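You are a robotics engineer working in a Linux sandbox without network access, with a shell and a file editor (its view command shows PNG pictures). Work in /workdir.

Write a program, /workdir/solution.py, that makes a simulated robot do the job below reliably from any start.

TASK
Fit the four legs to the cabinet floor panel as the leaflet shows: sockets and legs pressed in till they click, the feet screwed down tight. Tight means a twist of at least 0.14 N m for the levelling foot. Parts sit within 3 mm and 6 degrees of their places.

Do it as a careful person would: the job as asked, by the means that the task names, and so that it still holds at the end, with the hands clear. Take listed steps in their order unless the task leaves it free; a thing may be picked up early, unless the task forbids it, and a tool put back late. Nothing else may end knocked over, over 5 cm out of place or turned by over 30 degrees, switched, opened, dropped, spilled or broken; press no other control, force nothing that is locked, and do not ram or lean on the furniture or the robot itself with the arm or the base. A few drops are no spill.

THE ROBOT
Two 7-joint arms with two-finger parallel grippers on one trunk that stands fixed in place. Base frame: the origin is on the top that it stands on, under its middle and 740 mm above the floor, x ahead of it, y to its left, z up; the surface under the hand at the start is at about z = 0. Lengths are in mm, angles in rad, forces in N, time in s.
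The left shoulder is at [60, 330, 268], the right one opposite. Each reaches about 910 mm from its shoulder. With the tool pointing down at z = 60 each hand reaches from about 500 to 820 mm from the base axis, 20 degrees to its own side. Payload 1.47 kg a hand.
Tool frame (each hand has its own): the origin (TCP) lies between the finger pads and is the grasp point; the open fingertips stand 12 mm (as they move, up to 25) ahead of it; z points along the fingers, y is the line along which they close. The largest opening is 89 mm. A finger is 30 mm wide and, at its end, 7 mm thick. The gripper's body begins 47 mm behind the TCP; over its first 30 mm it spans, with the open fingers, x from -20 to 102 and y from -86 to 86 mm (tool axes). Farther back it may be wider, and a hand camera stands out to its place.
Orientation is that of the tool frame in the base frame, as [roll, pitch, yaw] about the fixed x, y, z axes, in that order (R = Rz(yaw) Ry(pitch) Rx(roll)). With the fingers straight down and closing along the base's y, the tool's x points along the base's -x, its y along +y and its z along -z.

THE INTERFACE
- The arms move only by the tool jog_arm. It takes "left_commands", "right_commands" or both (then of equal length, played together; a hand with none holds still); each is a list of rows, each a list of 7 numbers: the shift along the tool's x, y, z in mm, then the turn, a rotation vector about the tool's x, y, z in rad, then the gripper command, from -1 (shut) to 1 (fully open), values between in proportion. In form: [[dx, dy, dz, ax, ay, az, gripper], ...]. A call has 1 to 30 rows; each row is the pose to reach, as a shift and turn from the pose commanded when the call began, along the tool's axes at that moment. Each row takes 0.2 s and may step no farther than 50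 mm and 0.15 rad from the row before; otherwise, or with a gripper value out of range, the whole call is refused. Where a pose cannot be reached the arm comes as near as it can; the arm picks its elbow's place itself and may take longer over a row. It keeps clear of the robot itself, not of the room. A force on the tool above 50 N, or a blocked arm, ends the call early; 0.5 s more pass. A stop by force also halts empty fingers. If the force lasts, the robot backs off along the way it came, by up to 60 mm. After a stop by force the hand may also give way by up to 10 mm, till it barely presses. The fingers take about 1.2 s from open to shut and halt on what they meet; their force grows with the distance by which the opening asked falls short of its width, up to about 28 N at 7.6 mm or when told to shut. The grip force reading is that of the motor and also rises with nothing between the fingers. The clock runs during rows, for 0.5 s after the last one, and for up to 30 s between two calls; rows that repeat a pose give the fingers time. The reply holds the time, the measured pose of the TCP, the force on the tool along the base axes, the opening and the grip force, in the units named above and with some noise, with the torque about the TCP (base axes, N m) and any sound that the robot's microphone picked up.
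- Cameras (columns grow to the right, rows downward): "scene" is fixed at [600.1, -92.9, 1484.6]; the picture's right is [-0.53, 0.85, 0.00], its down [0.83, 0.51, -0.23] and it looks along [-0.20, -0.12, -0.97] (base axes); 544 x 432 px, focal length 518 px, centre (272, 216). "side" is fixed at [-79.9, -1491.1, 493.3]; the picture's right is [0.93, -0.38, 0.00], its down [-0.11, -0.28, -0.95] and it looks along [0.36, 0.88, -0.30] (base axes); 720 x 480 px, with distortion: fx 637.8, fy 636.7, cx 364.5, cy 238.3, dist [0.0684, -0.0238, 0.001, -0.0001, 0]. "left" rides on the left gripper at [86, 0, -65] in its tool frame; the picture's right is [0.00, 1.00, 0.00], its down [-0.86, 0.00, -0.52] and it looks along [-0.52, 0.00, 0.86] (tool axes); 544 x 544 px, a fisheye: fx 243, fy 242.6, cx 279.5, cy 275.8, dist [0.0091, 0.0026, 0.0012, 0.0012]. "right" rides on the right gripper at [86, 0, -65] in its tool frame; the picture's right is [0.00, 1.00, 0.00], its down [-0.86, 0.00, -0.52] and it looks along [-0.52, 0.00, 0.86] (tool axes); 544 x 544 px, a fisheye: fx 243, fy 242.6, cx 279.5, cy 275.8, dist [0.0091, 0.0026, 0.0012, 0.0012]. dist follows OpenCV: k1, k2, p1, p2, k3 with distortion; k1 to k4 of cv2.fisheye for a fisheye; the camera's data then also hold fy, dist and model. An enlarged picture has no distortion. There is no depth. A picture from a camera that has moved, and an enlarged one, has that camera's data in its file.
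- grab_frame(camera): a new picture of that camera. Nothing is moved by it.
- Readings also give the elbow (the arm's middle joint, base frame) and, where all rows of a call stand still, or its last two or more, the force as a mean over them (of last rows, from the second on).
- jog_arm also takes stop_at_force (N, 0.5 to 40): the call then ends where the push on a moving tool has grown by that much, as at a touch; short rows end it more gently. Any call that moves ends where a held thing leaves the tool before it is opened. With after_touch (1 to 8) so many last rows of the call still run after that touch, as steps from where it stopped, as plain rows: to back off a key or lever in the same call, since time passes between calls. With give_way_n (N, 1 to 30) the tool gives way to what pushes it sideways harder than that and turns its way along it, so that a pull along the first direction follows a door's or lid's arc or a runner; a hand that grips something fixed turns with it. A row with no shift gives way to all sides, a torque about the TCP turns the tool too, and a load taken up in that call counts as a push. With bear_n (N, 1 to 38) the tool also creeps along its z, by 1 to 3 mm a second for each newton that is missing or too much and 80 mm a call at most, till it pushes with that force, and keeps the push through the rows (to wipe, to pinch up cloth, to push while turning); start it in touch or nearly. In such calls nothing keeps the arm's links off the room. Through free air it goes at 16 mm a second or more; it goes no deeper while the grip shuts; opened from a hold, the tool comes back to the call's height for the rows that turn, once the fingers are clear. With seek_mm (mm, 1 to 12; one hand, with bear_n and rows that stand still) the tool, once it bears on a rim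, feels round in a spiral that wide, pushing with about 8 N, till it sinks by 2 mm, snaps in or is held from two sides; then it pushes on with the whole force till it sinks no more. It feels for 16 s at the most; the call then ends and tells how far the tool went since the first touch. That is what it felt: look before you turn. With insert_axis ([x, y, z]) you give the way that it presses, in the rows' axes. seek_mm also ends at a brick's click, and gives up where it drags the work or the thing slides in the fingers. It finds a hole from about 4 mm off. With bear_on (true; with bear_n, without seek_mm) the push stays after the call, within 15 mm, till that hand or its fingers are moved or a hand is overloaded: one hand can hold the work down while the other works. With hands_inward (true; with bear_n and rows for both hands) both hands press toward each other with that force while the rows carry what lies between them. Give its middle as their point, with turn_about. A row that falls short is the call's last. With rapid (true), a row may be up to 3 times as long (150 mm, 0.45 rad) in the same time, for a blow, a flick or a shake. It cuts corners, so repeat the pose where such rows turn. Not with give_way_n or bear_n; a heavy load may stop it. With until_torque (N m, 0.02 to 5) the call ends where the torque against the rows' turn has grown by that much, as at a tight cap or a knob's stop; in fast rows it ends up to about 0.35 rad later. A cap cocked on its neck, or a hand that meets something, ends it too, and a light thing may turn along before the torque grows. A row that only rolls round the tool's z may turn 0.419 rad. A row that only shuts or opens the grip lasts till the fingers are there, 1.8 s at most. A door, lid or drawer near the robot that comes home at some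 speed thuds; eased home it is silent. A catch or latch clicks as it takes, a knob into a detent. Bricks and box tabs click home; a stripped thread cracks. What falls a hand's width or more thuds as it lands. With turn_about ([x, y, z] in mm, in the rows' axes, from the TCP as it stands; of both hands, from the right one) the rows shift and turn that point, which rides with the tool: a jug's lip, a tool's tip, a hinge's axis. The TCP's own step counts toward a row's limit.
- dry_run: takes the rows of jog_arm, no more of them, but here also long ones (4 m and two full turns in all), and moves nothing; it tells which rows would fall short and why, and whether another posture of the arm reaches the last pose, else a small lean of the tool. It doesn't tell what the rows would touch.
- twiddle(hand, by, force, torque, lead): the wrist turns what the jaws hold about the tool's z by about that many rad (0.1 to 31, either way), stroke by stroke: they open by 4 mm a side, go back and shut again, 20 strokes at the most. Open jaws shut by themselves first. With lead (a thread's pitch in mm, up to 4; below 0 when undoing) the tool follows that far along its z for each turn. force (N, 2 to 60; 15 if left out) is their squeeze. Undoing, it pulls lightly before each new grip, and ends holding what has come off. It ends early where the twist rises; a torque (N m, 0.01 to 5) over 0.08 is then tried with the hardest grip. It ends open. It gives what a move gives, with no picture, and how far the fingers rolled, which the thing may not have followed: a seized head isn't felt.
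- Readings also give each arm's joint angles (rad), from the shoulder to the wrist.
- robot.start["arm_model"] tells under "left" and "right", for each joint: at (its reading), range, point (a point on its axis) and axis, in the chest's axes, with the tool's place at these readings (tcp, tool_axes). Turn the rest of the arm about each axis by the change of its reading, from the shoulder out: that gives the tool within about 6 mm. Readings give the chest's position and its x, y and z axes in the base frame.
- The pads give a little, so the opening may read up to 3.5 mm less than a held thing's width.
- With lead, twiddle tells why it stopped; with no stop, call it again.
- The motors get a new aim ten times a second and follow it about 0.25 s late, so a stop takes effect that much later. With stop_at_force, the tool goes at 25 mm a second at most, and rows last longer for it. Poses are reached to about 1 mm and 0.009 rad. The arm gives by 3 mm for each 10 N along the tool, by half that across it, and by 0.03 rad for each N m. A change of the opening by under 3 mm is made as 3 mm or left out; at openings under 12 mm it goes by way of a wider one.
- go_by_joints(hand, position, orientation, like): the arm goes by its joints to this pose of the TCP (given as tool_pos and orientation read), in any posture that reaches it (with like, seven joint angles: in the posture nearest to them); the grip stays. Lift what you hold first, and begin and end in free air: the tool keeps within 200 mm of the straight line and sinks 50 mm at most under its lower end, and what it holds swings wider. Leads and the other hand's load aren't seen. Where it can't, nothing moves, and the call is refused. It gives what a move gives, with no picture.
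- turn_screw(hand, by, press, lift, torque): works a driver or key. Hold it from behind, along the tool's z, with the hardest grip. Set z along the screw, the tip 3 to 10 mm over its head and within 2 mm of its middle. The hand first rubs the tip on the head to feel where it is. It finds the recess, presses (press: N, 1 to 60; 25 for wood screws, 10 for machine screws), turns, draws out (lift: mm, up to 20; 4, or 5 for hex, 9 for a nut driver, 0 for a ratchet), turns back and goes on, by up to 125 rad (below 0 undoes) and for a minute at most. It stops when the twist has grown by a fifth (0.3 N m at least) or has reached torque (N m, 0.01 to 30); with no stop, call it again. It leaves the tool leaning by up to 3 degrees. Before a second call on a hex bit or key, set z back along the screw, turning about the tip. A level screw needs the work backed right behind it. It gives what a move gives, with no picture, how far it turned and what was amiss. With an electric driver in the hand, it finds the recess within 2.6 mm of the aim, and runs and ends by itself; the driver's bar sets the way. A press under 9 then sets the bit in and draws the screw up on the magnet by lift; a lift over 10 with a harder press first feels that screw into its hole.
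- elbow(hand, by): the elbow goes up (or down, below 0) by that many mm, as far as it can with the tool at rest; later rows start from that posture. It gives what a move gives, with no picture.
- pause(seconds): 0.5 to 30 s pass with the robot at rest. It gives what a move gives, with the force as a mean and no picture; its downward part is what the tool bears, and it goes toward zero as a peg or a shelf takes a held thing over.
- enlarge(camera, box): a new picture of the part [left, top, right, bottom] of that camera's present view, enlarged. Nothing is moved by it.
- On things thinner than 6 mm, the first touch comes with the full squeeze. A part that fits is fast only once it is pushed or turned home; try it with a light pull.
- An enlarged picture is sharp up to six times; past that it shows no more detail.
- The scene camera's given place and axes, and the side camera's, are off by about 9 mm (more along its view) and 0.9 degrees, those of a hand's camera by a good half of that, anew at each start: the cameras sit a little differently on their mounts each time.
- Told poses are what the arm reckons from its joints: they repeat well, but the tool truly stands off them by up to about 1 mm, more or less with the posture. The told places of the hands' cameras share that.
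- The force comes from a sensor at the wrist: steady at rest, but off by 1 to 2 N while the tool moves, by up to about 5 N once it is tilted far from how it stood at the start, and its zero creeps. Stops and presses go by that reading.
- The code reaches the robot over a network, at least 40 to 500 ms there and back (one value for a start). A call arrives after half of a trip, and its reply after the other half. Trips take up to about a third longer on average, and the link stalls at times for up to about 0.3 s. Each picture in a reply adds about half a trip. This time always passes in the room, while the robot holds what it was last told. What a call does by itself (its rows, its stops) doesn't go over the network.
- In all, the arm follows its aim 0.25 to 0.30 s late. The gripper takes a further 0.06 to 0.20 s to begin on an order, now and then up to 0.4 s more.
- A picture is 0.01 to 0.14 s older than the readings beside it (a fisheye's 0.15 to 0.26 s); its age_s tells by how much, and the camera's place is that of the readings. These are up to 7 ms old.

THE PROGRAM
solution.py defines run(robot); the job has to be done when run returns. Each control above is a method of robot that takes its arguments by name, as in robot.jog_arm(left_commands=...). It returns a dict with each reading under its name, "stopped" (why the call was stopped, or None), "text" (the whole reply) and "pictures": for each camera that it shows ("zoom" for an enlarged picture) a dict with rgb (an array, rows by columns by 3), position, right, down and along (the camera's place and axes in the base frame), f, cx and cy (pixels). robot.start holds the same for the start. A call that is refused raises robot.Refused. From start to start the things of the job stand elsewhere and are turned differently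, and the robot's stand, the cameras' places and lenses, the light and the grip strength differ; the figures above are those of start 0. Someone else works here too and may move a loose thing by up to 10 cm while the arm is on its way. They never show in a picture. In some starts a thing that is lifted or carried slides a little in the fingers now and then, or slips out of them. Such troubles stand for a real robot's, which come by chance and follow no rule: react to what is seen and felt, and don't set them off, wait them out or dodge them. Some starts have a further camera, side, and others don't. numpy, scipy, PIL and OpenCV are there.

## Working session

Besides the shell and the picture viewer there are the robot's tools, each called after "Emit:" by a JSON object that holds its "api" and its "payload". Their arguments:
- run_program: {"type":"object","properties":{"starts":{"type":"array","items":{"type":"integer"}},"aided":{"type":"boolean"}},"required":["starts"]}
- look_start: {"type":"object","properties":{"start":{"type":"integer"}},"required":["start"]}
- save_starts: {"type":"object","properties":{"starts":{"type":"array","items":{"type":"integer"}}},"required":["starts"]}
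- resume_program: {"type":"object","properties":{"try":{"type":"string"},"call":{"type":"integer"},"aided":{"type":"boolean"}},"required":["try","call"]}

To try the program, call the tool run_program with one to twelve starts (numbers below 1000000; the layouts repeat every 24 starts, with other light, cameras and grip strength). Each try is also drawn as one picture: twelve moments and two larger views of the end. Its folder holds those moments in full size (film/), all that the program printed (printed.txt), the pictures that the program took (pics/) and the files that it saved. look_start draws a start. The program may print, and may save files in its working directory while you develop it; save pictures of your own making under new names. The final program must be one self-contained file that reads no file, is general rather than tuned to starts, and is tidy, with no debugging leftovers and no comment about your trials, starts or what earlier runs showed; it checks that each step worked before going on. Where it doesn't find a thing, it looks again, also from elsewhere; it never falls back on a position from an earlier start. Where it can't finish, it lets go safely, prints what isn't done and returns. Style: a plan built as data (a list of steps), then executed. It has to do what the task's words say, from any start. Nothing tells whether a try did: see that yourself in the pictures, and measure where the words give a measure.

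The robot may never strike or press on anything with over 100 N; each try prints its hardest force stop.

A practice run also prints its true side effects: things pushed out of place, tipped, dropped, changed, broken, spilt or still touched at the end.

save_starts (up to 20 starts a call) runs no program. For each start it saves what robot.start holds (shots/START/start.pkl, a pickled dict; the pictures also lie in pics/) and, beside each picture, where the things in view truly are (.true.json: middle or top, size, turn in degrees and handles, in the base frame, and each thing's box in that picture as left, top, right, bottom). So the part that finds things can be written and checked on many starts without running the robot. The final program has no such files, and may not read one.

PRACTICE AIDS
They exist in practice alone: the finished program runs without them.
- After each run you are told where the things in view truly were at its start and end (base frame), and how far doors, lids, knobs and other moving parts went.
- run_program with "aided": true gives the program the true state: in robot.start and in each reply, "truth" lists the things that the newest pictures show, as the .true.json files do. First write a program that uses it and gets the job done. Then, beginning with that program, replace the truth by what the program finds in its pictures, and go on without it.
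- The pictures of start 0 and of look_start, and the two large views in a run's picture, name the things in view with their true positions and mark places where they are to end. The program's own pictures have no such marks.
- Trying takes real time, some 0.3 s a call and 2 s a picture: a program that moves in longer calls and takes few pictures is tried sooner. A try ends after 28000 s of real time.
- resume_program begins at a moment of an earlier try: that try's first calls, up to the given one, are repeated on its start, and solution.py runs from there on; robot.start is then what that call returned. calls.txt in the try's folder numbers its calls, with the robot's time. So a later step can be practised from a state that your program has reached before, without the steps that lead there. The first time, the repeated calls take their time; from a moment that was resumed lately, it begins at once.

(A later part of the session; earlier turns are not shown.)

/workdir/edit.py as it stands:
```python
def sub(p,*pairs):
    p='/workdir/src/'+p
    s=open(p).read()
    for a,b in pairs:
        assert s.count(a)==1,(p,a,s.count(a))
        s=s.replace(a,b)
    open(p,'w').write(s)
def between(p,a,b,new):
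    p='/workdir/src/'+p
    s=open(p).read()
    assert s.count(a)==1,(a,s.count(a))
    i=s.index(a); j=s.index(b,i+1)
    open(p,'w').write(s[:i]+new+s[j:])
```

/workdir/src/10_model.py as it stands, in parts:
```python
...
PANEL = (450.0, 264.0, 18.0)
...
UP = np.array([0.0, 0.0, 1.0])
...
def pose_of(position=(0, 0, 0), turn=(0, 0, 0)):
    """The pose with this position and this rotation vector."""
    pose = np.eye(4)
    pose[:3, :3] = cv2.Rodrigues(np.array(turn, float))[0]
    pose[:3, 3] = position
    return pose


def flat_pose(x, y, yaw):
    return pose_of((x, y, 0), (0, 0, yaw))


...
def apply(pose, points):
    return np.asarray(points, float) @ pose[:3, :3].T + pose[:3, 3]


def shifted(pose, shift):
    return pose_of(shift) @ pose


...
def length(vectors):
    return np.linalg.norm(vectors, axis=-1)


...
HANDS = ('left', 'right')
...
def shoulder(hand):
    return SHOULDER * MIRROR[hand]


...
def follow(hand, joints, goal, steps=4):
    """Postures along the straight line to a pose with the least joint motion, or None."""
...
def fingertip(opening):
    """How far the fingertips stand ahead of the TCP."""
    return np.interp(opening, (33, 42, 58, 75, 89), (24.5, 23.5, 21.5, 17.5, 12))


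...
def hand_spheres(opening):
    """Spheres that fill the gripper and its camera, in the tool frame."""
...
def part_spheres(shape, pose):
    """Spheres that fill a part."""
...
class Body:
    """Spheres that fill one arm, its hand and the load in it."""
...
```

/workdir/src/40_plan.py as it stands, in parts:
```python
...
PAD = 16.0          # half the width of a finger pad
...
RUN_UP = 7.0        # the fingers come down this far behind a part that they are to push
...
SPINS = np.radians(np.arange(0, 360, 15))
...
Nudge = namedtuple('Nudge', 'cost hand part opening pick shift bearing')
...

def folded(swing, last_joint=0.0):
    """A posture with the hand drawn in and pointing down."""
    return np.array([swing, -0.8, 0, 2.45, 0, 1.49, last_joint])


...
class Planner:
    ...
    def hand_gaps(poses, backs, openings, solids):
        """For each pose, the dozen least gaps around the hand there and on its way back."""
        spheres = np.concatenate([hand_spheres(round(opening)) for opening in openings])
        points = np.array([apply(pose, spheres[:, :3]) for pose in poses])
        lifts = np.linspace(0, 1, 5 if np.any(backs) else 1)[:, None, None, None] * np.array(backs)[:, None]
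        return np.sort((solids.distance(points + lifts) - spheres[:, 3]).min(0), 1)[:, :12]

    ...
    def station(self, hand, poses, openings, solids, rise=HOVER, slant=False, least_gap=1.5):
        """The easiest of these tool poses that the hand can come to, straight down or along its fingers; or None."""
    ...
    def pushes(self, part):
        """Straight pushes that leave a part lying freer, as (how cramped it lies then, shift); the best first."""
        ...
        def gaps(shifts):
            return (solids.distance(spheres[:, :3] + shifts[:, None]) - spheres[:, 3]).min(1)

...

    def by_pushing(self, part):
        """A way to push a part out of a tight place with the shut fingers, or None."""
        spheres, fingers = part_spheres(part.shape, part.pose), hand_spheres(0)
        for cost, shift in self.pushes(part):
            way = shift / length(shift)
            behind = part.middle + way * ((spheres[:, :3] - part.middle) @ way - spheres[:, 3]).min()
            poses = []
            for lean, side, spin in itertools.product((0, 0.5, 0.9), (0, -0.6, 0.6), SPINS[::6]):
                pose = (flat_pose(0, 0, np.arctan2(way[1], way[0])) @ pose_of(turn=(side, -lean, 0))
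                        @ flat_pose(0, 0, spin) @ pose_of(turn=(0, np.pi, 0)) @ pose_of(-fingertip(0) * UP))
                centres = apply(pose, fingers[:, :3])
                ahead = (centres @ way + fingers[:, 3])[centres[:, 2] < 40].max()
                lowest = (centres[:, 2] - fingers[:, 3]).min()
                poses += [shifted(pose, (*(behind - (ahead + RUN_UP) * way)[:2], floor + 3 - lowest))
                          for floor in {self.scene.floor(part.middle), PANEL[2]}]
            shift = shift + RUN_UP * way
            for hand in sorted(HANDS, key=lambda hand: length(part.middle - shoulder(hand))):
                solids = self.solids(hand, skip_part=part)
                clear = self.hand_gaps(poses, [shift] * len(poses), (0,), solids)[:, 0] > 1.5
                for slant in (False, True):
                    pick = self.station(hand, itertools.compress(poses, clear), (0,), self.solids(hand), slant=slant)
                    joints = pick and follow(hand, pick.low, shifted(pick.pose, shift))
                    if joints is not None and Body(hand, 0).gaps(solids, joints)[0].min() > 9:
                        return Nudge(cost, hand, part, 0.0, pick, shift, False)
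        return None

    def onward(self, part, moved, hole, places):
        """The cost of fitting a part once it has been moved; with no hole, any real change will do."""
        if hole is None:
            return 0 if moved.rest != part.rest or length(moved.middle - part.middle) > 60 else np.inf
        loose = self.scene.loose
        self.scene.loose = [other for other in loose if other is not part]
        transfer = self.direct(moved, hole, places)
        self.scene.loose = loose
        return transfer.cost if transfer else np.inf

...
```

```bash
cd /workdir && cat edit.py build.py && python3 - <<'E'
from edit import *
between('src/40_plan.py', '    def by_pushing(self, part):', '    def onward(self', '''    def by_pushing(self, part):
        """A way to push a part out of a tight place with the shut fingers, or None."""
        hands = sorted(HANDS, key=lambda hand: length(part.middle - shoulder(hand)))
        floors = sorted({self.scene.floor(part.middle), PANEL[2]})
        for (cost, shift), floor, hand in itertools.product(self.pushes(part), floors, hands):
            way = shift / length(shift)
            poses, shift = pushing_poses(part, way, floor), shift + RUN_UP * way
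            solids = self.solids(hand, skip_part=part)
            clear = self.hand_gaps(poses, [shift] * len(poses), (0,), solids)[:, 0] > 1.5
            for slant in (False, True):
                pick = self.station(hand, itertools.compress(poses, clear), (0,), self.solids(hand), slant=slant)
                joints = pick and follow(hand, pick.low, shifted(pick.pose, shift))
                if joints is not None and Body(hand, 0).gaps(solids, joints)[0].min() > 9:
                    return Nudge(cost, hand, part, 0.0, pick, shift, False)
        return None

''')
sub('src/40_plan.py', ('def folded(swing', '''def pushing_poses(part, way, floor):
    """Poses of the shut hand with the fingertips just over a floor, behind a part that is to go this way."""
    spheres, fingers = part_spheres(part.shape, part.pose), hand_spheres(0)
    behind = part.middle + way * ((spheres[:, :3] - part.middle) @ way - spheres[:, 3]).min()
    poses = []
    for lean, side, spin in itertools.product((0, 0.5, 0.9), (0, -0.6, 0.6), SPINS[::6]):
        pose = (flat_pose(0, 0, np.arctan2(way[1], way[0])) @ pose_of(turn=(side, -lean, 0))
                @ flat_pose(0, 0, spin) @ pose_of(turn=(0, np.pi, 0)) @ pose_of(-fingertip(0) * UP))
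        centres = apply(pose, fingers[:, :3])
        bottoms, fronts = centres[:, 2] - fingers[:, 3], centres @ way + fingers[:, 3]
        if length(centres[np.argmin(bottoms)]) < PAD:
            place = behind - (fronts[centres[:, 2] < 40].max() + RUN_UP) * way
            poses.append(shifted(pose, (*place[:2], floor + 3 - bottoms.min())))
    return poses


def folded(swing'''))
E
sed -n '/def by_pushing/,/def onward/p' src/40_plan.py | tail -8; python3 build.py; export OMP_NUM_THREADS=1 OPENBLAS_NUM_THREADS=1; (timeout 550 python3 t_drop.py 1 150 > p1.txt &  timeout 550 python3 t_drop.py 2 150 > p2.txt; wait); cat p1.txt p2.txt
```

```text
def sub(p,*pairs):
    p='/workdir/src/'+p
    s=open(p).read()
    for a,b in pairs:
        assert s.count(a)==1,(p,a,s.count(a))
        s=s.replace(a,b)
    open(p,'w').write(s)
def between(p,a,b,new):
    p='/workdir/src/'+p
    s=open(p).read()
    assert s.count(a)==1,(a,s.count(a))
    i=s.index(a); j=s.index(b,i+1)
    open(p,'w').write(s[:i]+new+s[j:])
import glob,sys
def source(dev=False):
    s=''.join(open(f).read() for f in sorted(glob.glob('/workdir/src/[0-8]*.py')))
    if dev: s+='\n\n'+open('/workdir/src/90_dev.py').read()
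    return s
if __name__=='__main__':
    open('/workdir/solution.py','w').write(source('dev' in sys.argv))
                for slant in (False, True):
                    pick = self.station(hand, itertools.compress(poses, clear), (0,), self.solids(hand), slant=slant)
                    joints = pick and follow(hand, pick.low, shifted(pick.pose, shift))
                    if joints is not None and Body(hand, 0).gaps(solids, joints)[0].min() > 9:
                        return Nudge(cost, hand, part, 0.0, pick, shift, False)
        return None

    def onward(self, part, moved, hole, places):
1 18 leg 0 1 leaflet [583. -80.] 261 ['FAIL'] 2s
24 2 foot 2 3 panel [253.  42.] 48 ['stop', 'stop', 'stop', 'direct'] 10s
62 23 leg 0 0 leaflet [ 548. -348.] 255 ['roll16', 'push107', 'direct'] 2s
74 10 leg 0 3 leaflet [589.  94.] 262 ['FAIL'] 2s
78 4 leg 0 1 panel [496.  -8.] 88 ['push77', 'push47', 'push107', 'roll29', 'push77', 'roll48', 'roll67', 'FAIL'] 9s
106 14 foot 1 2 mast [ 77. -18.] 47 ['push107', 'stop', 'stop', 'direct'] 7s
120 0 leg 0 3 base [ 110. -401.] 15 ['push77', 'FAIL'] 3s
149 23 leg 0 3 leaflet [570. -62.] 263 ['push77', 'push107', 'push107', 'push107', 'direct'] 6s
[(('base', 'FAIL'), 1), (('base', 'ok'), 4), (('leaflet', 'FAIL'), 2), (('leaflet', 'nudged'), 3), (('leaflet', 'ok'), 4), (('mast', 'nudged'), 1), (('mast', 'ok'), 2), (('onpanel', 'nudged'), 9), (('onpanel', 'ok'), 41), (('panel', 'FAIL'), 1), (('panel', 'nudged'), 16), (('panel', 'ok'), 43), (('part', 'nudged'), 4), (('part', 'ok'), 19)]
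7 13 leg 0 3 leaflet [503.  54.] 242 ['roll29', 'stop', 'direct'] 4s
106 8 leg 0 3 panel [191. 358.] 90 ['push47', 'push107', 'push47', 'stop', 'direct'] 7s
134 16 foot 1 2 leaflet [545.  76.] 187 ['push107', 'stop', 'stop', 'direct'] 4s
[(('base', 'nudged'), 1), (('base', 'ok'), 5), (('leaflet', 'nudged'), 7), (('leaflet', 'ok'), 8), (('mast', 'ok'), 5), (('onpanel', 'nudged'), 4), (('onpanel', 'ok'), 35), (('panel', 'nudged'), 13), (('panel', 'ok'), 43), (('part', 'nudged'), 7), (('part', 'ok'), 22)]Traceback (most recent call last):
  File "<stdin>", line 2, in <module>
  File "/workdir/edit.py", line 10, in between
    s=open(p).read()
      ~~~~^^^
FileNotFoundError: [Errno 2] No such file or directory: '/workdir/src/src/40_plan.py'
```

```bash
cd /workdir && python3 - <<'E'
from edit import *
between('40_plan.py', '    def by_pushing(self, part):', '    def onward(self', '''    def by_pushing(self, part):
        """A way to push a part out of a tight place with the shut fingers, or None."""
        hands = sorted(HANDS, key=lambda hand: length(part.middle - shoulder(hand)))
        floors = sorted({self.scene.floor(part.middle), PANEL[2]})
        for (cost, shift), floor, hand in itertools.product(self.pushes(part), floors, hands):
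            way = shift / length(shift)
            poses, shift = pushing_poses(part, way, floor), shift + RUN_UP * way
            solids = self.solids(hand, skip_part=part)
            clear = self.hand_gaps(poses, [shift] * len(poses), (0,), solids)[:, 0] > 1.5
            for slant in (False, True):
                pick = self.station(hand, itertools.compress(poses, clear), (0,), self.solids(hand), slant=slant)
                joints = pick and follow(hand, pick.low, shifted(pick.pose, shift))
                if joints is not None and Body(hand, 0).gaps(solids, joints)[0].min() > 9:
                    return Nudge(cost, hand, part, 0.0, pick, shift, False)
        return None

''')
sub('40_plan.py', ('def folded(swing', '''def pushing_poses(part, way, floor):
    """Poses of the shut hand with the fingertips just over a floor, behind a part that is to go this way."""
    spheres, fingers = part_spheres(part.shape, part.pose), hand_spheres(0)
    behind = part.middle + way * ((spheres[:, :3] - part.middle) @ way - spheres[:, 3]).min()
    poses = []
    for lean, side, spin in itertools.product((0, 0.5, 0.9), (0, -0.6, 0.6), SPINS[::6]):
        pose = (flat_pose(0, 0, np.arctan2(way[1], way[0])) @ pose_of(turn=(side, -lean, 0))
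                @ flat_pose(0, 0, spin) @ pose_of(turn=(0, np.pi, 0)) @ pose_of(-fingertip(0) * UP))
        centres = apply(pose, fingers[:, :3])
        bottoms, fronts = centres[:, 2] - fingers[:, 3], centres @ way + fingers[:, 3]
        if length(centres[np.argmin(bottoms)]) < PAD:
            place = behind - (fronts[centres[:, 2] < 40].max() + RUN_UP) * way
            poses.append(shifted(pose, (*place[:2], floor + 3 - bottoms.min())))
    return poses


def folded(swing'''))
E
grep -c pushing_poses src/40_plan.py; python3 build.py; export OMP_NUM_THREADS=1 OPENBLAS_NUM_THREADS=1; (timeout 550 python3 t_drop.py 1 150 > p1.txt &  timeout 550 python3 t_drop.py 2 150 > p2.txt; wait); cat p1.txt p2.txt
```

```text
2
1 18 leg 0 1 leaflet [583. -80.] 261 ['FAIL'] 2s
24 2 foot 2 3 panel [253.  42.] 48 ['stop', 'stop', 'stop', 'direct'] 10s
53 17 leg 0 2 panel [260. 337.] 180 ['push47', 'push47', 'stop', 'direct'] 5s
62 23 leg 0 0 leaflet [ 548. -348.] 255 ['roll16', 'push107', 'direct'] 3s
74 10 leg 0 3 leaflet [589.  94.] 262 ['FAIL'] 2s
78 4 leg 0 1 panel [496.  -8.] 88 ['push77', 'push47', 'push107', 'roll29', 'push77', 'roll48', 'roll67', 'FAIL'] 9s
106 14 foot 1 2 mast [ 77. -18.] 47 ['push107', 'stop', 'stop', 'direct'] 6s
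120 0 leg 0 3 base [ 110. -401.] 15 ['push47', 'push107', 'stop', 'direct'] 4s
138 23 leg 0 2 part [521.  64.] 339 ['stop-nb', 'stop', 'direct'] 9s
149 23 leg 0 3 leaflet [570. -62.] 263 ['push77', 'push107', 'push107', 'push107', 'direct'] 6s
[(('base', 'nudged'), 1), (('base', 'ok'), 4), (('leaflet', 'FAIL'), 2), (('leaflet', 'nudged'), 3), (('leaflet', 'ok'), 4), (('mast', 'nudged'), 1), (('mast', 'ok'), 2), (('onpanel', 'nudged'), 9), (('onpanel', 'ok'), 41), (('panel', 'FAIL'), 1), (('panel', 'nudged'), 16), (('panel', 'ok'), 43), (('part', 'nudged'), 3), (('part', 'ok'), 20)]
7 13 leg 0 3 leaflet [503.  54.] 242 ['roll29', 'stop', 'direct'] 4s
106 8 leg 0 3 panel [191. 358.] 90 ['stop-nb', 'push47', 'push107', 'push47', 'stop', 'direct'] 10s
134 16 foot 1 2 leaflet [545.  76.] 187 ['push107', 'stop', 'stop', 'direct'] 5s
[(('base', 'nudged'), 1), (('base', 'ok'), 5), (('leaflet', 'nudged'), 7), (('leaflet', 'ok'), 8), (('mast', 'ok'), 5), (('onpanel', 'nudged'), 4), (('onpanel', 'ok'), 35), (('panel', 'nudged'), 13), (('panel', 'ok'), 43), (('part', 'nudged'), 7), (('part', 'ok'), 22)]
```

```bash
cd /workdir && grep -c pushing_poses src/40_plan.py && cat src/90_dev.py && cat dg.py && ls runs | tail -5 && cp -r src src_ctx7 && python3 build.py dev && tail -5 solution.py
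```

```text
2
# ---- development logging only
import time as _time
np.set_printoptions(suppress=True, linewidth=220, precision=2)
_T0 = _time.time()
import builtins as _b
_LOG = open('log.txt', 'w')
def print(*a):
    _b.print(*a, file=_LOG, flush=True)
    if not str(a[0]).startswith((' ', '==', 'Done')): _b.print(f'#{_N[0]}', *a)
_N = [0, 0]
_KIND = {'corner socket': 'socket', 'threaded leg': 'leg', 'levelling foot': 'foot'}
_TRUTH = [None]
_call = Rig.call
def _logged(self, name, **k):
    t = _time.time(); _N[0] += 1
    hand = k.get('hand') or ('left' if 'left_commands' in k else 'right' if 'right_commands' in k else None)
    try:
        r = _call(self, name, **k)
    except Setback as e:
        print(f'  #{_N[0]} {name} REFUSED', e, k); raise
    if 'truth' in r: _TRUTH[0] = r['truth']
    if name == 'grab_frame':
        _N[1] += 1; print(f'  #{_N[0]} pic {_N[1]} {k["camera"]}')
    elif hand:
        o = {a: b for a, b in k.items() if a in ('stop_at_force', 'bear_n', 'seek_mm', 'by', 'torque')}
        p = self.pose(hand)
        line = f'  #{_N[0]} t{r["t"]:.0f} {name[:3]} {hand[0]} {p[:3,3].round(1)} tilt{np.degrees(np.arccos(np.clip(-p[2,2],-1,1))):.0f} w{self.width(hand)} F{r[hand+"_force"]} {o or ""}'
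        if name == 'twiddle': line += f' q{self.joints(hand)}'
        if name == 'go_by_joints':
            line += f' q{self.joints(hand)} dq{np.abs(self.joints(hand)-k["like"]).max():.2f} dp{length(p[:3,3]-k["position"]):.1f}'
        for key in r:
            if key in ('heard', 'fingers rolled', 'strokes') or 'since the first' in key: line += f' {key[-14:]}={r[key]}'
        if r['stopped']: line += ' STOP ' + str(r['stopped'])[:130].replace('the force on the tool changed by as much as was asked', 'touch').split('; the commanded')[0]
        print(line)
    elif r.get('heard'): print('  heard', r['heard'])
    return r
Rig.call = _logged
def _wrap(owner, name, show):
    f = owner[name] if isinstance(owner, dict) else getattr(owner, name)
    def g(*a, **k):
        t = _time.time(); r = f(*a, **k); s = show(r, *a, **k)
        if s: print(f'    {name} ({_time.time()-t:.1f}s)', s)
        return r
    if isinstance(owner, dict): owner[name] = g
    else: setattr(owner, name, g)
def _flat(p): return f'({p[0,3]:.1f},{p[1,3]:.1f},{np.degrees(yaw_of(p)):.1f})'
def _part(p):
    s = f'{p.kind[0]}{p.rest}({p.middle[0]:.0f},{p.middle[1]:.0f}' + ('' if p.standing else f',{np.degrees(yaw_of(p.pose)):.0f}') + f')r{p.distance:.0f}'
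    things = [t for t in _TRUTH[0] or [] if t['name'] in _KIND]
    if things:
        t = min(things, key=lambda t: length(p.middle[:2] - t['centre'][:2]))
        s += f'e{length(p.middle[:2] - t["centre"][:2]):.1f}' + ('' if _KIND[t['name']] == p.kind else '!!')
    return s
_G = globals()
_wrap(Job, 'map_room', lambda r, j: f'bench{_flat(j.scene.bench)} panel{_flat(j.scene.panel)} leaflet{_flat(j.scene.leaflet)}')
_wrap(_G, 'calibrate', lambda r, v, s: f'{len(v)} views mount {r[0][:3]} {np.degrees(r[0][3:])} panel{_flat(r[1])} sup {r[2]:.2f} hits {r[3]:.0f}')
_wrap(_G, 'refine_panel', lambda r, v, s, p, sp: f'{_flat(r[0])} moved {length(apply(r[0],HOLES)-apply(p,HOLES)).max():.1f} sup {r[1]:.2f} hits {r[2]:.0f}')
_wrap(_G, 'find_hold', lambda r, v, s, h, d: f'end {h[:3,3]} d {r[0][:3,3]-h[:3,3]} tilt {np.degrees(turn_of(r[0]@inverse(h))[1]):.1f} sup {r[1]:.2f} hits {r[2]:.0f}')
_wrap(_G, 'seat_error', lambda r, *a: f'{r[0]:.1f} sup {r[1]:.2f}')
_wrap(PartFinder, 'search', lambda r, *a: ' '.join(map(_part, r[0])))
_wrap(Job, 'notice', lambda r, j, v: f' | loose {"".join(sorted(p.kind[0] for p in j.scene.loose))} doubts {len(j.doubts)}')
_wrap(Planner, 'stroke', lambda r, p, h, k, j: f'{r[0]:.1f} {r[1]:.1f}' if (j == p.rig.joints(h)).all() else '')
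_wrap(Job, 'visit', lambda r, j, p, *a: f'{p.round()}')
_wrap(Planner, 'transfer', lambda r, p, k, h: f'NUDGE {r.hand} {_part(r.part)} shift {r.shift} bearing {r.bearing}' if isinstance(r, Nudge) else f'{r.hand} {_part(r.part)} angle {np.degrees(r.grasp.angle) if r.grasp else 999:.0f} open {r.opening} cost {r.cost:.1f} hole {p.scene.hole_pose(h)[:2,3]} spot {None if r.spot is None else r.spot[:3,3]}')
_carry = carry_out
def carry_out(job, step):
    print(f'== {step.text} (call {_N[0]}, real {_time.time()-_T0:.0f}s)')
    return _carry(job, step)

import pickle as _pickle
_REC = []
_pic = Rig.picture
def _picture(self, camera):
    p = _pic(self, camera); j = _JOB[0]; sc = j.scene
    _REC.append(dict(n=_N[1], call=_N[0], camera=camera, picture={k: v for k, v in p.items() if k != 'rgb'}, truth=_TRUTH[0],
        readings={k: v for k, v in self.readings.items() if k.startswith(('left_', 'right_'))}, offsets={h: self.offsets[h].copy() for h in HANDS}, mounts=dict(j.mounts),
        bench=sc.bench, leaflet=sc.leaflet, panel=sc.panel, fitted=[list(f) for f in sc.fitted], clutter=list(sc.clutter),
        loose=[(q.kind, q.rest, q.pose, q.distance) for q in sc.loose],
        load=j.load and (j.load.hand, j.load.part.kind, tuple(j.load.grasp))))
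    _pickle.dump(_REC, open('rec.pkl', 'wb'))
    return p
Rig.picture = _picture
_JOB = []
_init = Job.__init__
def _job(self, robot):
    _JOB.append(self); _init(self, robot)
Job.__init__ = _job
import sys,glob,re,os
for a in sys.argv[1:]:
  for run in sorted(glob.glob(f'runs/{a}*')):
    L=open(run+('/log.txt' if os.path.exists(run+'/log.txt') else '/printed.txt')).read().split('\n'); out=[]; seat=[]; last=None; nref=0; call=''
    for l in L:
        m=re.match(r'  (#\d+) ',l)
        if m: call=m.group(1)
        if 'seat_error' in l: seat.append('/'.join(l.split()[2::2]))
        elif l and not l.startswith((' ','==','Done')):
            if l!=last: out.append(f'{call} {l[:150]}')
            last=l
        elif 'REFUSED' in l: nref+=1
        elif 'STOP' in l and 'touch' not in l and 'rose to the torque' not in l: out.append(re.sub(r' q\[.*?\]','',l)[:260])
        elif 'seek_mm' in l: out.append(l[:170])
        elif 'heard' in l and 'heard=snap' not in l: out.append(re.sub(r' q\[.*?\]','',l)[:200])
        elif 'find_hold' in l:
            m=re.search(r' d \[(.*?)\] tilt (\S+) sup (\S+)',l); d=[float(x) for x in m.group(1).split()]
            if float(m.group(3))<0.55 or (max(map(abs,d))>3 or abs(float(m.group(2)))>3): out.append(call+l[:150])
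    n=sum('Done' in l for l in L); v=sum('visit' in l for l in L); b=sum("'bear_n': 10}" in l for l in L); sp=sum('spot [' in l for l in L)
    print(f'## {run[5:]} done {n}/17 {call} visits {v} stops {sp} softbear {b} refused {nref} seat',' '.join(seat))
    for o in out[:25]: print('   ',o)
030_start68
031_start39
032_start39
033_start72
033_start75
_JOB = []
_init = Job.__init__
def _job(self, robot):
    _JOB.append(self); _init(self, robot)
Job.__init__ = _job
```

Emit:
{"api": "run_program", "payload": {"starts": [41,87,94,76,77,78,79,80,81,82,83,84], "aided": false}}

```text
start 41: the program ran to its end; ended at 963 s after 400 calls; force stops 0; side effects: none; picture: runs/034_start41/film.png
truly, at the start (base frame, mm): cabinet floor panel middle [356.0, 95.0, 9.0], turned -90.0 degrees; corner socket middle [267.0, 441.0, 22.0], turned 11.0 degrees; threaded leg middle [609.0, 533.0, 16.0], turned 35.0 degrees; levelling foot middle [437.0, 411.0, 20.0], turned -107.0 degrees; corner socket middle [163.0, -234.0, 22.0], turned -96.0 degrees; threaded leg middle [504.0, -318.0, 16.0], turned -74.0 degrees; levelling foot middle [107.0, -41.0, 20.0], turned 137.0 degrees; corner socket middle [239.0, 527.0, 22.0], turned -175.0 degrees; threaded leg middle [424.0, 505.0, 16.0], turned 18.0 degrees; levelling foot middle [252.0, 610.0, 20.0], turned -166.0 degrees; corner socket middle [324.0, -433.0, 22.0], turned 159.0 degrees; threaded leg middle [307.0, -229.0, 16.0], turned 90.0 degrees; levelling foot middle [402.0, -276.0, 20.0], turned -164.0 degrees; leaflet middle [642.0, 199.0, 133.0], turned -101.0 degrees
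truly, at the end (base frame, mm): cabinet floor panel middle [356.0, 94.0, 9.0], turned -90.0 degrees; corner socket middle [270.0, 269.0, 28.0], turned -19.0 degrees; threaded leg middle [440.0, 270.0, 76.0], turned 29.0 degrees; levelling foot middle [440.0, 270.0, 121.0], turned -137.0 degrees; corner socket middle [271.0, -81.0, 28.0], turned -144.0 degrees; threaded leg middle [441.0, -80.0, 76.0], turned -35.0 degrees; levelling foot middle [271.0, -81.0, 121.0], turned 49.0 degrees; corner socket middle [440.0, 270.0, 28.0], turned 103.0 degrees; threaded leg middle [270.0, 269.0, 76.0], turned -31.0 degrees; levelling foot middle [270.0, 269.0, 121.0], turned 118.0 degrees; corner socket middle [441.0, -80.0, 28.0], turned -97.0 degrees; threaded leg middle [271.0, -81.0, 76.0], turned -35.0 degrees; levelling foot middle [441.0, -80.0, 121.0], turned -146.0 degrees

start 87: the program ran to its end; ended at 1357 s after 503 calls; force stops 0; side effects: none; picture: runs/034_start87/film.png
truly, at the start (base frame, mm): cabinet floor panel middle [371.0, -337.0, 9.0], turned 38.0 degrees; corner socket middle [209.0, -113.0, 22.0], turned -137.0 degrees; threaded leg middle [289.0, -34.0, 16.0], turned -95.0 degrees; levelling foot middle [60.0, 87.0, 20.0], turned 140.0 degrees; corner socket middle [599.0, -535.0, 22.0], turned -9.0 degrees; threaded leg middle [763.0, -515.0, 16.0], turned -42.0 degrees; levelling foot middle [672.0, -604.0, 20.0], turned 65.0 degrees; corner socket middle [7.0, -208.0, 22.0], turned -4.0 degrees; threaded leg middle [173.0, 181.0, 16.0], turned 1.0 degrees; levelling foot middle [163.0, 3.0, 20.0], turned -51.0 degrees; corner socket middle [642.0, -441.0, 22.0], turned -75.0 degrees; threaded leg middle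 [486.0, -549.0, 16.0], turned -49.0 degrees; levelling foot middle [906.0, -319.0, 20.0], turned -142.0 degrees; leaflet middle [539.0, 20.0, 133.0], turned -48.0 degrees
truly, at the end (base frame, mm): cabinet floor panel middle [372.0, -337.0, 9.0], turned 38.0 degrees; corner socket middle [458.0, -163.0, 28.0], turned -116.0 degrees; threaded leg middle [458.0, -163.0, 76.0], turned -147.0 degrees; levelling foot middle [181.0, -378.0, 121.0], turned 0.0 degrees; corner socket middle [286.0, -512.0, 28.0], turned -59.0 degrees; threaded leg middle [562.0, -297.0, 76.0], turned -107.0 degrees; levelling foot middle [286.0, -512.0, 121.0], turned 28.0 degrees; corner socket middle [181.0, -378.0, 28.0], turned -14.0 degrees; threaded leg middle [181.0, -378.0, 76.0], turned 17.0 degrees; levelling foot middle [458.0, -163.0, 121.0], turned -116.0 degrees; corner socket middle [562.0, -297.0, 28.0], turned -60.0 degrees; threaded leg middle [286.0, -512.0, 76.0], turned -71.0 degrees; levelling foot middle [562.0, -297.0, 121.0], turned -88.0 degrees; carpenter pencil middle [345.0, 414.0, 4.0], turned -59.0 degrees; leaflet middle [539.0, 20.0, 133.0], turned -48.0 degrees
#249 press in leg 4: the leg has to be taken in another way

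start 94: the program ran to its end; ended at 922 s after 495 calls; force stops 0; side effects: none; picture: runs/034_start94/film.png
truly, at the start (base frame, mm): cabinet floor panel middle [439.0, 123.0, 9.0], turned 88.0 degrees; corner socket middle [865.0, 13.0, 22.0], turned -37.0 degrees; threaded leg middle [624.0, -133.0, 16.0], turned -126.0 degrees; levelling foot middle [663.0, 39.0, 20.0], turned 32.0 degrees; corner socket middle [-118.0, 13.0, 22.0], turned 178.0 degrees; threaded leg middle [172.0, 279.0, 16.0], turned -176.0 degrees; levelling foot middle [232.0, -109.0, 20.0], turned -14.0 degrees; corner socket middle [645.0, 172.0, 22.0], turned 147.0 degrees; threaded leg middle [884.0, -90.0, 16.0], turned 93.0 degrees; levelling foot middle [738.0, -202.0, 20.0], turned -133.0 degrees; corner socket middle [71.0, 145.0, 22.0], turned 78.0 degrees; threaded leg middle [163.0, -171.0, 16.0], turned -90.0 degrees; levelling foot middle [130.0, -16.0, 20.0], turned -3.0 degrees; leaflet middle [413.0, -333.0, 133.0], turned 178.0 degrees; carpenter pencil middle [899.0, -387.0, 4.0], turned 166.0 degrees
truly, at the end (base frame, mm): cabinet floor panel middle [439.0, 123.0, 9.0], turned 88.0 degrees; corner socket middle [865.0, 13.0, 22.0], turned -37.0 degrees; threaded leg middle [624.0, -133.0, 16.0], turned -126.0 degrees; levelling foot middle [663.0, 39.0, 20.0], turned 32.0 degrees; corner socket middle [361.0, 301.0, 29.0], turned -10.0 degrees; threaded leg middle [172.0, 279.0, 16.0], turned -176.0 degrees; levelling foot middle [232.0, -109.0, 20.0], turned -14.0 degrees; corner socket middle [680.0, 230.0, 22.0], turned 132.0 degrees; threaded leg middle [884.0, -90.0, 16.0], turned 93.0 degrees; levelling foot middle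 [738.0, -202.0, 20.0], turned -133.0 degrees; corner socket middle [71.0, 145.0, 22.0], turned 78.0 degrees; threaded leg middle [163.0, -171.0, 16.0], turned -90.0 degrees; levelling foot middle [130.0, -16.0, 20.0], turned -3.0 degrees; leaflet middle [413.0, -333.0, 133.0], turned 178.0 degrees; carpenter pencil middle [899.0, -387.0, 4.0], turned 166.0 degrees
#90 press in socket 1: the socket has to be taken in another way
#99 press in socket 1: a socket has slipped out of the right hand
#184 press in socket 1: the socket has to be taken in another way
#191 press in socket 1: the socket is not where it was
#229 press in socket 1: the socket does not go into hole 1
#317 press in socket 1: the socket has to be taken in another way
#324 press in socket 1: the socket is not where it was
#420 press in socket 1: the socket has to be taken in another way
#428 press in socket 1: the socket is not where it was
#494 press in socket 1: the socket has to be taken in another way
#495 Not done: press in socket 1; press in socket 2; press in socket 3; press in socket 4; press in leg 1; press in leg 2; press in leg 3; press in leg 4; screw down foot 1; screw down foot 2; screw down foot 3; screw down foot 4; take the hands away

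start 76: the program ran to its end; ended at 1054 s after 416 calls; force stops 0; side effects: none; picture: runs/034_start76/film.png
truly, at the start (base frame, mm): cabinet floor panel middle [353.0, 154.0, 9.0], turned -92.0 degrees; corner socket middle [547.0, 438.0, 22.0], turned -36.0 degrees; threaded leg middle [138.0, 152.0, 16.0], turned -70.0 degrees; levelling foot middle [276.0, 513.0, 20.0], turned -47.0 degrees; corner socket middle [98.0, -216.0, 22.0], turned 57.0 degrees; threaded leg middle [561.0, -164.0, 16.0], turned -158.0 degrees; levelling foot middle [382.0, -145.0, 20.0], turned -107.0 degrees; corner socket middle [392.0, 477.0, 22.0], turned -99.0 degrees; threaded leg middle [449.0, 569.0, 16.0], turned 4.0 degrees; levelling foot middle [169.0, 577.0, 20.0], turned -19.0 degrees; corner socket middle [319.0, -263.0, 22.0], turned 110.0 degrees; threaded leg middle [212.0, -302.0, 16.0], turned -20.0 degrees; levelling foot middle [228.0, -122.0, 20.0], turned -86.0 degrees; leaflet middle [672.0, 158.0, 133.0], turned -93.0 degrees
truly, at the end (base frame, mm): cabinet floor panel middle [353.0, 154.0, 9.0], turned -92.0 degrees; corner socket middle [443.0, 327.0, 28.0], turned -39.0 degrees; threaded leg middle [263.0, -18.0, 76.0], turned -64.0 degrees; levelling foot middle [443.0, 327.0, 121.0], turned -46.0 degrees; corner socket middle [263.0, -18.0, 28.0], turned 39.0 degrees; threaded leg middle [433.0, -23.0, 76.0], turned -88.0 degrees; levelling foot middle [433.0, -23.0, 121.0], turned -90.0 degrees; corner socket middle [273.0, 331.0, 28.0], turned -133.0 degrees; threaded leg middle [443.0, 327.0, 76.0], turned -51.0 degrees; levelling foot middle [273.0, 331.0, 121.0], turned -93.0 degrees; corner socket middle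 [433.0, -23.0, 28.0], turned 134.0 degrees; threaded leg middle [273.0, 331.0, 76.0], turned -37.0 degrees; levelling foot middle [263.0, -18.0, 121.0], turned -99.0 degrees
#376 screw down foot 4: the fingers did not get round the foot

start 77: the program ran to its end; ended at 1036 s after 417 calls; force stops 0; side effects: none; picture: runs/034_start77/film.png
truly, at the start (base frame, mm): cabinet floor panel middle [366.0, 92.0, 9.0], turned -88.0 degrees; corner socket middle [275.0, 408.0, 22.0], turned 37.0 degrees; threaded leg middle [399.0, 421.0, 16.0], turned -117.0 degrees; levelling foot middle [495.0, 568.0, 20.0], turned 155.0 degrees; corner socket middle [196.0, -350.0, 22.0], turned -59.0 degrees; threaded leg middle [285.0, -224.0, 16.0], turned -17.0 degrees; levelling foot middle [368.0, -385.0, 20.0], turned -179.0 degrees; corner socket middle [79.0, 120.0, 22.0], turned 131.0 degrees; threaded leg middle [309.0, 585.0, 16.0], turned -149.0 degrees; levelling foot middle [528.0, 391.0, 20.0], turned 38.0 degrees; corner socket middle [68.0, -118.0, 22.0], turned 178.0 degrees; threaded leg middle [393.0, -260.0, 16.0], turned 148.0 degrees; levelling foot middle [536.0, -328.0, 20.0], turned 5.0 degrees; leaflet middle [627.0, -8.0, 133.0], turned -88.0 degrees
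truly, at the end (base frame, mm): cabinet floor panel middle [366.0, 93.0, 9.0], turned -88.0 degrees; corner socket middle [444.0, 271.0, 28.0], turned -10.0 degrees; threaded leg middle [444.0, 271.0, 76.0], turned -76.0 degrees; levelling foot middle [274.0, 265.0, 121.0], turned 114.0 degrees; corner socket middle [457.0, -78.0, 28.0], turned -142.0 degrees; threaded leg middle [288.0, -85.0, 76.0], turned 44.0 degrees; levelling foot middle [288.0, -85.0, 121.0], turned -115.0 degrees; corner socket middle [274.0, 265.0, 28.0], turned 56.0 degrees; threaded leg middle [274.0, 265.0, 76.0], turned -18.0 degrees; levelling foot middle [444.0, 271.0, 121.0], turned 13.0 degrees; corner socket middle [288.0, -85.0, 28.0], turned 120.0 degrees; threaded leg middle [457.0, -78.0, 76.0], turned -139.0 degrees; levelling foot middle [457.0, -78.0, 121.0], turned 68.0 degrees

start 78: the program ran to its end; ended at 985 s after 407 calls; force stops 0; side effects: none; picture: runs/034_start78/film.png
truly, at the start (base frame, mm): cabinet floor panel middle [283.0, 304.0, 9.0], turned -90.0 degrees; corner socket middle [96.0, 516.0, 22.0], turned 79.0 degrees; threaded leg middle [170.0, 682.0, 16.0], turned 53.0 degrees; levelling foot middle [311.0, 590.0, 20.0], turned 98.0 degrees; corner socket middle [456.0, -54.0, 22.0], turned 156.0 degrees; threaded leg middle [269.0, -150.0, 16.0], turned -165.0 degrees; levelling foot middle [142.0, 4.0, 20.0], turned -1.0 degrees; corner socket middle [408.0, 626.0, 22.0], turned -153.0 degrees; threaded leg middle [6.0, 727.0, 16.0], turned 176.0 degrees; levelling foot middle [-1.0, 557.0, 20.0], turned -143.0 degrees; corner socket middle [130.0, -132.0, 22.0], turned -6.0 degrees; threaded leg middle [471.0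, 116.0, 16.0], turned -107.0 degrees; levelling foot middle [290.0, 9.0, 20.0], turned -45.0 degrees; leaflet middle [620.0, 271.0, 133.0], turned -89.0 degrees; tape measure middle [691.0, -212.0, 17.0], turned -65.0 degrees
truly, at the end (base frame, mm): cabinet floor panel middle [284.0, 304.0, 9.0], turned -90.0 degrees; corner socket middle [199.0, 479.0, 28.0], turned 33.0 degrees; threaded leg middle [369.0, 480.0, 76.0], turned 22.0 degrees; levelling foot middle [369.0, 480.0, 121.0], turned 87.0 degrees; corner socket middle [200.0, 129.0, 28.0], turned -160.0 degrees; threaded leg middle [200.0, 129.0, 76.0], turned -34.0 degrees; levelling foot middle [200.0, 129.0, 121.0], turned 1.0 degrees; corner socket middle [369.0, 480.0, 28.0], turned -168.0 degrees; threaded leg middle [199.0, 479.0, 76.0], turned 28.0 degrees; levelling foot middle [199.0, 479.0, 121.0], turned 173.0 degrees; corner socket middle [370.0, 130.0, 28.0], turned -43.0 degrees; threaded leg middle [370.0, 130.0, 76.0], turned -76.0 degrees; levelling foot middle [370.0, 130.0, 121.0], turned -60.0 degrees

start 79: the program ran to its end; ended at 1010 s after 422 calls; force stops 0; side effects: none; picture: runs/034_start79/film.png
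truly, at the start (base frame, mm): cabinet floor panel middle [343.0, 269.0, 9.0], turned -91.0 degrees; corner socket middle [78.0, 465.0, 22.0], turned -70.0 degrees; threaded leg middle [216.0, 757.0, 16.0], turned -37.0 degrees; levelling foot middle [376.0, 576.0, 20.0], turned -86.0 degrees; corner socket middle [126.0, 175.0, 22.0], turned -159.0 degrees; threaded leg middle [606.0, 17.0, 16.0], turned -20.0 degrees; levelling foot middle [300.0, -43.0, 20.0], turned -94.0 degrees; corner socket middle [236.0, 608.0, 22.0], turned -52.0 degrees; threaded leg middle [562.0, 616.0, 16.0], turned 12.0 degrees; levelling foot middle [375.0, 727.0, 20.0], turned 144.0 degrees; corner socket middle [304.0, -122.0, 22.0], turned 90.0 degrees; threaded leg middle [462.0, -83.0, 16.0], turned -176.0 degrees; levelling foot middle [129.0, -87.0, 20.0], turned 64.0 degrees; leaflet middle [643.0, 351.0, 133.0], turned -91.0 degrees
truly, at the end (base frame, mm): cabinet floor panel middle [342.0, 269.0, 9.0], turned -91.0 degrees; corner socket middle [261.0, 446.0, 28.0], turned -132.0 degrees; threaded leg middle [261.0, 446.0, 76.0], turned 23.0 degrees; levelling foot middle [431.0, 442.0, 121.0], turned -134.0 degrees; corner socket middle [253.0, 96.0, 28.0], turned -52.0 degrees; threaded leg middle [423.0, 92.0, 76.0], turned -56.0 degrees; levelling foot middle [423.0, 92.0, 121.0], turned -8.0 degrees; corner socket middle [431.0, 442.0, 28.0], turned -138.0 degrees; threaded leg middle [431.0, 442.0, 76.0], turned 16.0 degrees; levelling foot middle [261.0, 446.0, 121.0], turned 128.0 degrees; corner socket middle [423.0, 92.0, 28.0], turned 112.0 degrees; threaded leg middle [253.0, 96.0, 76.0], turned -65.0 degrees; levelling foot middle [253.0, 96.0, 121.0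], turned 61.0 degrees
#241 press in leg 4: the leg has to be taken in another way

start 80: the program ran to its end; ended at 1020 s after 438 calls; force stops 0; side effects: none; picture: runs/034_start80/film.png
truly, at the start (base frame, mm): cabinet floor panel middle [340.0, 250.0, 9.0], turned -90.0 degrees; corner socket middle [370.0, 624.0, 22.0], turned 47.0 degrees; threaded leg middle [262.0, 666.0, 16.0], turned 98.0 degrees; levelling foot middle [159.0, 438.0, 20.0], turned -5.0 degrees; corner socket middle [221.0, -35.0, 22.0], turned 160.0 degrees; threaded leg middle [378.0, -68.0, 16.0], turned -122.0 degrees; levelling foot middle [68.0, 183.0, 20.0], turned -150.0 degrees; corner socket middle [266.0, 544.0, 22.0], turned -169.0 degrees; threaded leg middle [509.0, 586.0, 16.0], turned 29.0 degrees; levelling foot middle [505.0, 748.0, 20.0], turned -95.0 degrees; corner socket middle [159.0, -133.0, 22.0], turned -103.0 degrees; threaded leg middle [109.0, -23.0, 16.0], turned 68.0 degrees; levelling foot middle [248.0, -269.0, 20.0], turned 126.0 degrees; leaflet middle [641.0, 145.0, 133.0], turned -89.0 degrees
truly, at the end (base frame, mm): cabinet floor panel middle [340.0, 250.0, 9.0], turned -90.0 degrees; corner socket middle [424.0, 425.0, 28.0], turned 23.0 degrees; threaded leg middle [254.0, 424.0, 76.0], turned 31.0 degrees; levelling foot middle [254.0, 424.0, 121.0], turned -156.0 degrees; corner socket middle [256.0, 74.0, 28.0], turned 143.0 degrees; threaded leg middle [426.0, 75.0, 76.0], turned -68.0 degrees; levelling foot middle [256.0, 74.0, 121.0], turned -116.0 degrees; corner socket middle [254.0, 424.0, 28.0], turned 135.0 degrees; threaded leg middle [424.0, 425.0, 76.0], turned -16.0 degrees; levelling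 foot middle [424.0, 425.0, 121.0], turned -154.0 degrees; corner socket middle [426.0, 75.0, 28.0], turned -76.0 degrees; threaded leg middle [256.0, 74.0, 76.0], turned -55.0 degrees; levelling foot middle [426.0, 75.0, 121.0], turned 170.0 degrees
#316 screw down foot 2: the foot has to be taken in another way

start 81: the program ran to its end; ended at 979 s after 413 calls; force stops 0; side effects: none; picture: runs/034_start81/film.png
truly, at the start (base frame, mm): cabinet floor panel middle [340.0, -250.0, 9.0], turned -90.0 degrees; corner socket middle [392.0, 213.0, 22.0], turned -9.0 degrees; threaded leg middle [358.0, 47.0, 16.0], turned 153.0 degrees; levelling foot middle [121.0, -104.0, 20.0], turned 79.0 degrees; corner socket middle [431.0, -670.0, 22.0], turned -60.0 degrees; threaded leg middle [533.0, -382.0, 16.0], turned 89.0 degrees; levelling foot middle [230.0, -549.0, 20.0], turned 31.0 degrees; corner socket middle [238.0, 163.0, 22.0], turned -100.0 degrees; threaded leg middle [472.0, 48.0, 16.0], turned -125.0 degrees; levelling foot middle [140.0, 65.0, 20.0], turned 177.0 degrees; corner socket middle [41.0, -513.0, 22.0], turned 58.0 degrees; threaded leg middle [323.0, -707.0, 16.0], turned 125.0 degrees; levelling foot middle [450.0, -553.0, 20.0], turned -30.0 degrees; leaflet middle [685.0, -208.0, 133.0], turned -85.0 degrees
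truly, at the end (base frame, mm): cabinet floor panel middle [340.0, -250.0, 9.0], turned -90.0 degrees; corner socket middle [425.0, -75.0, 28.0], turned -46.0 degrees; threaded leg middle [255.0, -75.0, 76.0], turned 42.0 degrees; levelling foot middle [255.0, -75.0, 121.0], turned 50.0 degrees; corner socket middle [425.0, -425.0, 28.0], turned -19.0 degrees; threaded leg middle [425.0, -425.0, 76.0], turned -31.0 degrees; levelling foot middle [255.0, -425.0, 121.0], turned 62.0 degrees; corner socket middle [255.0, -75.0, 28.0], turned -100.0 degrees; threaded leg middle [425.0, -75.0, 76.0], turned -141.0 degrees; levelling foot middle [425.0, -75.0, 121.0], turned 151.0 degrees; corner socket middle [255.0, -425.0, 28.0], turned 122.0 degrees; threaded leg middle [255.0, -425.0, 76.0], turned -40.0 degrees; levelling foot middle [425.0, -425.0, 121.0], turned -23.0 degrees
#92 press in socket 2: the fingers did not get round the socket

start 82: the program ran to its end; ended at 956 s after 403 calls; force stops 0; side effects: none; picture: runs/034_start82/film.png
truly, at the start (base frame, mm): cabinet floor panel middle [340.0, 250.0, 9.0], turned -90.0 degrees; corner socket middle [344.0, 738.0, 22.0], turned 1.0 degrees; threaded leg middle [415.0, 585.0, 16.0], turned -97.0 degrees; levelling foot middle [107.0, 645.0, 20.0], turned 179.0 degrees; corner socket middle [108.0, 8.0, 22.0], turned 169.0 degrees; threaded leg middle [518.0, 122.0, 16.0], turned 83.0 degrees; levelling foot middle [145.0, -143.0, 20.0], turned 122.0 degrees; corner socket middle [149.0, 487.0, 22.0], turned -41.0 degrees; threaded leg middle [361.0, 565.0, 16.0], turned -89.0 degrees; levelling foot middle [478.0, 691.0, 20.0], turned 105.0 degrees; corner socket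 middle [83.0, 110.0, 22.0], turned -7.0 degrees; threaded leg middle [569.0, -143.0, 16.0], turned 4.0 degrees; levelling foot middle [310.0, -105.0, 20.0], turned 111.0 degrees; leaflet middle [696.0, 274.0, 133.0], turned -88.0 degrees; tape measure middle [741.0, -263.0, 17.0], turned -65.0 degrees
truly, at the end (base frame, mm): cabinet floor panel middle [339.0, 251.0, 9.0], turned -90.0 degrees; corner socket middle [424.0, 426.0, 28.0], turned -30.0 degrees; threaded leg middle [424.0, 426.0, 76.0], turned 20.0 degrees; levelling foot middle [254.0, 426.0, 121.0], turned 120.0 degrees; corner socket middle [424.0, 76.0, 28.0], turned 117.0 degrees; threaded leg middle [424.0, 76.0, 76.0], turned -64.0 degrees; levelling foot middle [254.0, 76.0, 121.0], turned 136.0 degrees; corner socket middle [254.0, 426.0, 28.0], turned -90.0 degrees; threaded leg middle [254.0, 426.0, 76.0], turned 22.0 degrees; levelling foot middle [424.0, 426.0, 121.0], turned 72.0 degrees; corner socket middle [254.0, 76.0, 28.0], turned -16.0 degrees; threaded leg middle [254.0, 76.0, 76.0], turned -68.0 degrees; levelling foot middle [424.0, 76.0, 121.0], turned 156.0 degrees

start 83: the program ran to its end; ended at 1067 s after 424 calls; force stops 0; side effects: none; picture: runs/034_start83/film.png
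truly, at the start (base frame, mm): cabinet floor panel middle [366.0, 72.0, 9.0], turned -89.0 degrees; corner socket middle [232.0, 361.0, 22.0], turned -58.0 degrees; threaded leg middle [166.0, 33.0, 16.0], turned -105.0 degrees; levelling foot middle [277.0, 470.0, 20.0], turned 22.0 degrees; corner socket middle [191.0, -336.0, 22.0], turned 157.0 degrees; threaded leg middle [287.0, -245.0, 16.0], turned -13.0 degrees; levelling foot middle [576.0, -282.0, 20.0], turned -174.0 degrees; corner socket middle [519.0, 378.0, 22.0], turned -105.0 degrees; threaded leg middle [345.0, 377.0, 16.0], turned -179.0 degrees; levelling foot middle [30.0, 186.0, 20.0], turned 113.0 degrees; corner socket middle [346.0, -459.0, 22.0], turned 30.0 degrees; threaded leg middle [490.0, -227.0, 16.0], turned -86.0 degrees; levelling foot middle [310.0, -324.0, 20.0], turned -177.0 degrees; leaflet middle [667.0, 6.0, 133.0], turned -99.0 degrees
truly, at the end (base frame, mm): cabinet floor panel middle [367.0, 72.0, 9.0], turned -89.0 degrees; corner socket middle [280.0, 246.0, 28.0], turned -123.0 degrees; threaded leg middle [280.0, 246.0, 76.0], turned -19.0 degrees; levelling foot middle [280.0, 246.0, 121.0], turned -18.0 degrees; corner socket middle [284.0, -104.0, 28.0], turned 83.0 degrees; threaded leg middle [284.0, -104.0, 76.0], turned 12.0 degrees; levelling foot middle [454.0, -102.0, 121.0], turned 111.0 degrees; corner socket middle [450.0, 248.0, 28.0], turned -120.0 degrees; threaded leg middle [450.0, 248.0, 76.0], turned 42.0 degrees; levelling foot middle [450.0, 248.0, 121.0], turned -153.0 degrees; corner socket middle [454.0, -102.0, 28.0], turned 64.0 degrees; threaded leg middle [454.0, -102.0, 76.0], turned 29.0 degrees; levelling foot middle [284.0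, -104.0, 121.0], turned -128.0 degrees

start 84: the program ran to its end; ended at 1008 s after 434 calls; force stops 0; side effects: none; picture: runs/034_start84/film.png
truly, at the start (base frame, mm): cabinet floor panel middle [389.0, -229.0, 9.0], turned -41.0 degrees; corner socket middle [85.0, -63.0, 22.0], turned 88.0 degrees; threaded leg middle [304.0, 85.0, 16.0], turned -140.0 degrees; levelling foot middle [151.0, 13.0, 20.0], turned 151.0 degrees; corner socket middle [792.0, -403.0, 22.0], turned -86.0 degrees; threaded leg middle [336.0, -545.0, 16.0], turned 3.0 degrees; levelling foot middle [748.0, -266.0, 20.0], turned 146.0 degrees; corner socket middle [110.0, 96.0, 22.0], turned -32.0 degrees; threaded leg middle [231.0, 123.0, 16.0], turned -131.0 degrees; levelling foot middle [15.0, -154.0, 20.0], turned -175.0 degrees; corner socket middle [560.0, -539.0, 22.0], turned 11.0 degrees; threaded leg middle [659.0, -454.0, 16.0], turned -40.0 degrees; levelling foot middle [744.0, -540.0, 20.0], turned 144.0 degrees; leaflet middle [620.0, 46.0, 133.0], turned -41.0 degrees
truly, at the end (base frame, mm): cabinet floor panel middle [389.0, -229.0, 9.0], turned -41.0 degrees; corner socket middle [202.0, -177.0, 28.0], turned 104.0 degrees; threaded leg middle [202.0, -177.0, 76.0], turned -15.0 degrees; levelling foot middle [202.0, -177.0, 121.0], turned -172.0 degrees; corner socket middle [577.0, -280.0, 28.0], turned 35.0 degrees; threaded leg middle [465.0, -408.0, 76.0], turned -57.0 degrees; levelling foot middle [577.0, -280.0, 121.0], turned 135.0 degrees; corner socket middle [314.0, -49.0, 28.0], turned -69.0 degrees; threaded leg middle [314.0, -49.0, 76.0], turned -44.0 degrees; levelling foot middle [314.0, -49.0,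 121.0], turned 66.0 degrees; corner socket middle [465.0, -408.0, 28.0], turned 17.0 degrees; threaded leg middle [577.0, -280.0, 76.0], turned -63.0 degrees; levelling foot middle [465.0, -408.0, 121.0], turned -153.0 degrees; carpenter pencil middle [345.0, 414.0, 4.0], turned -59.0 degrees
```

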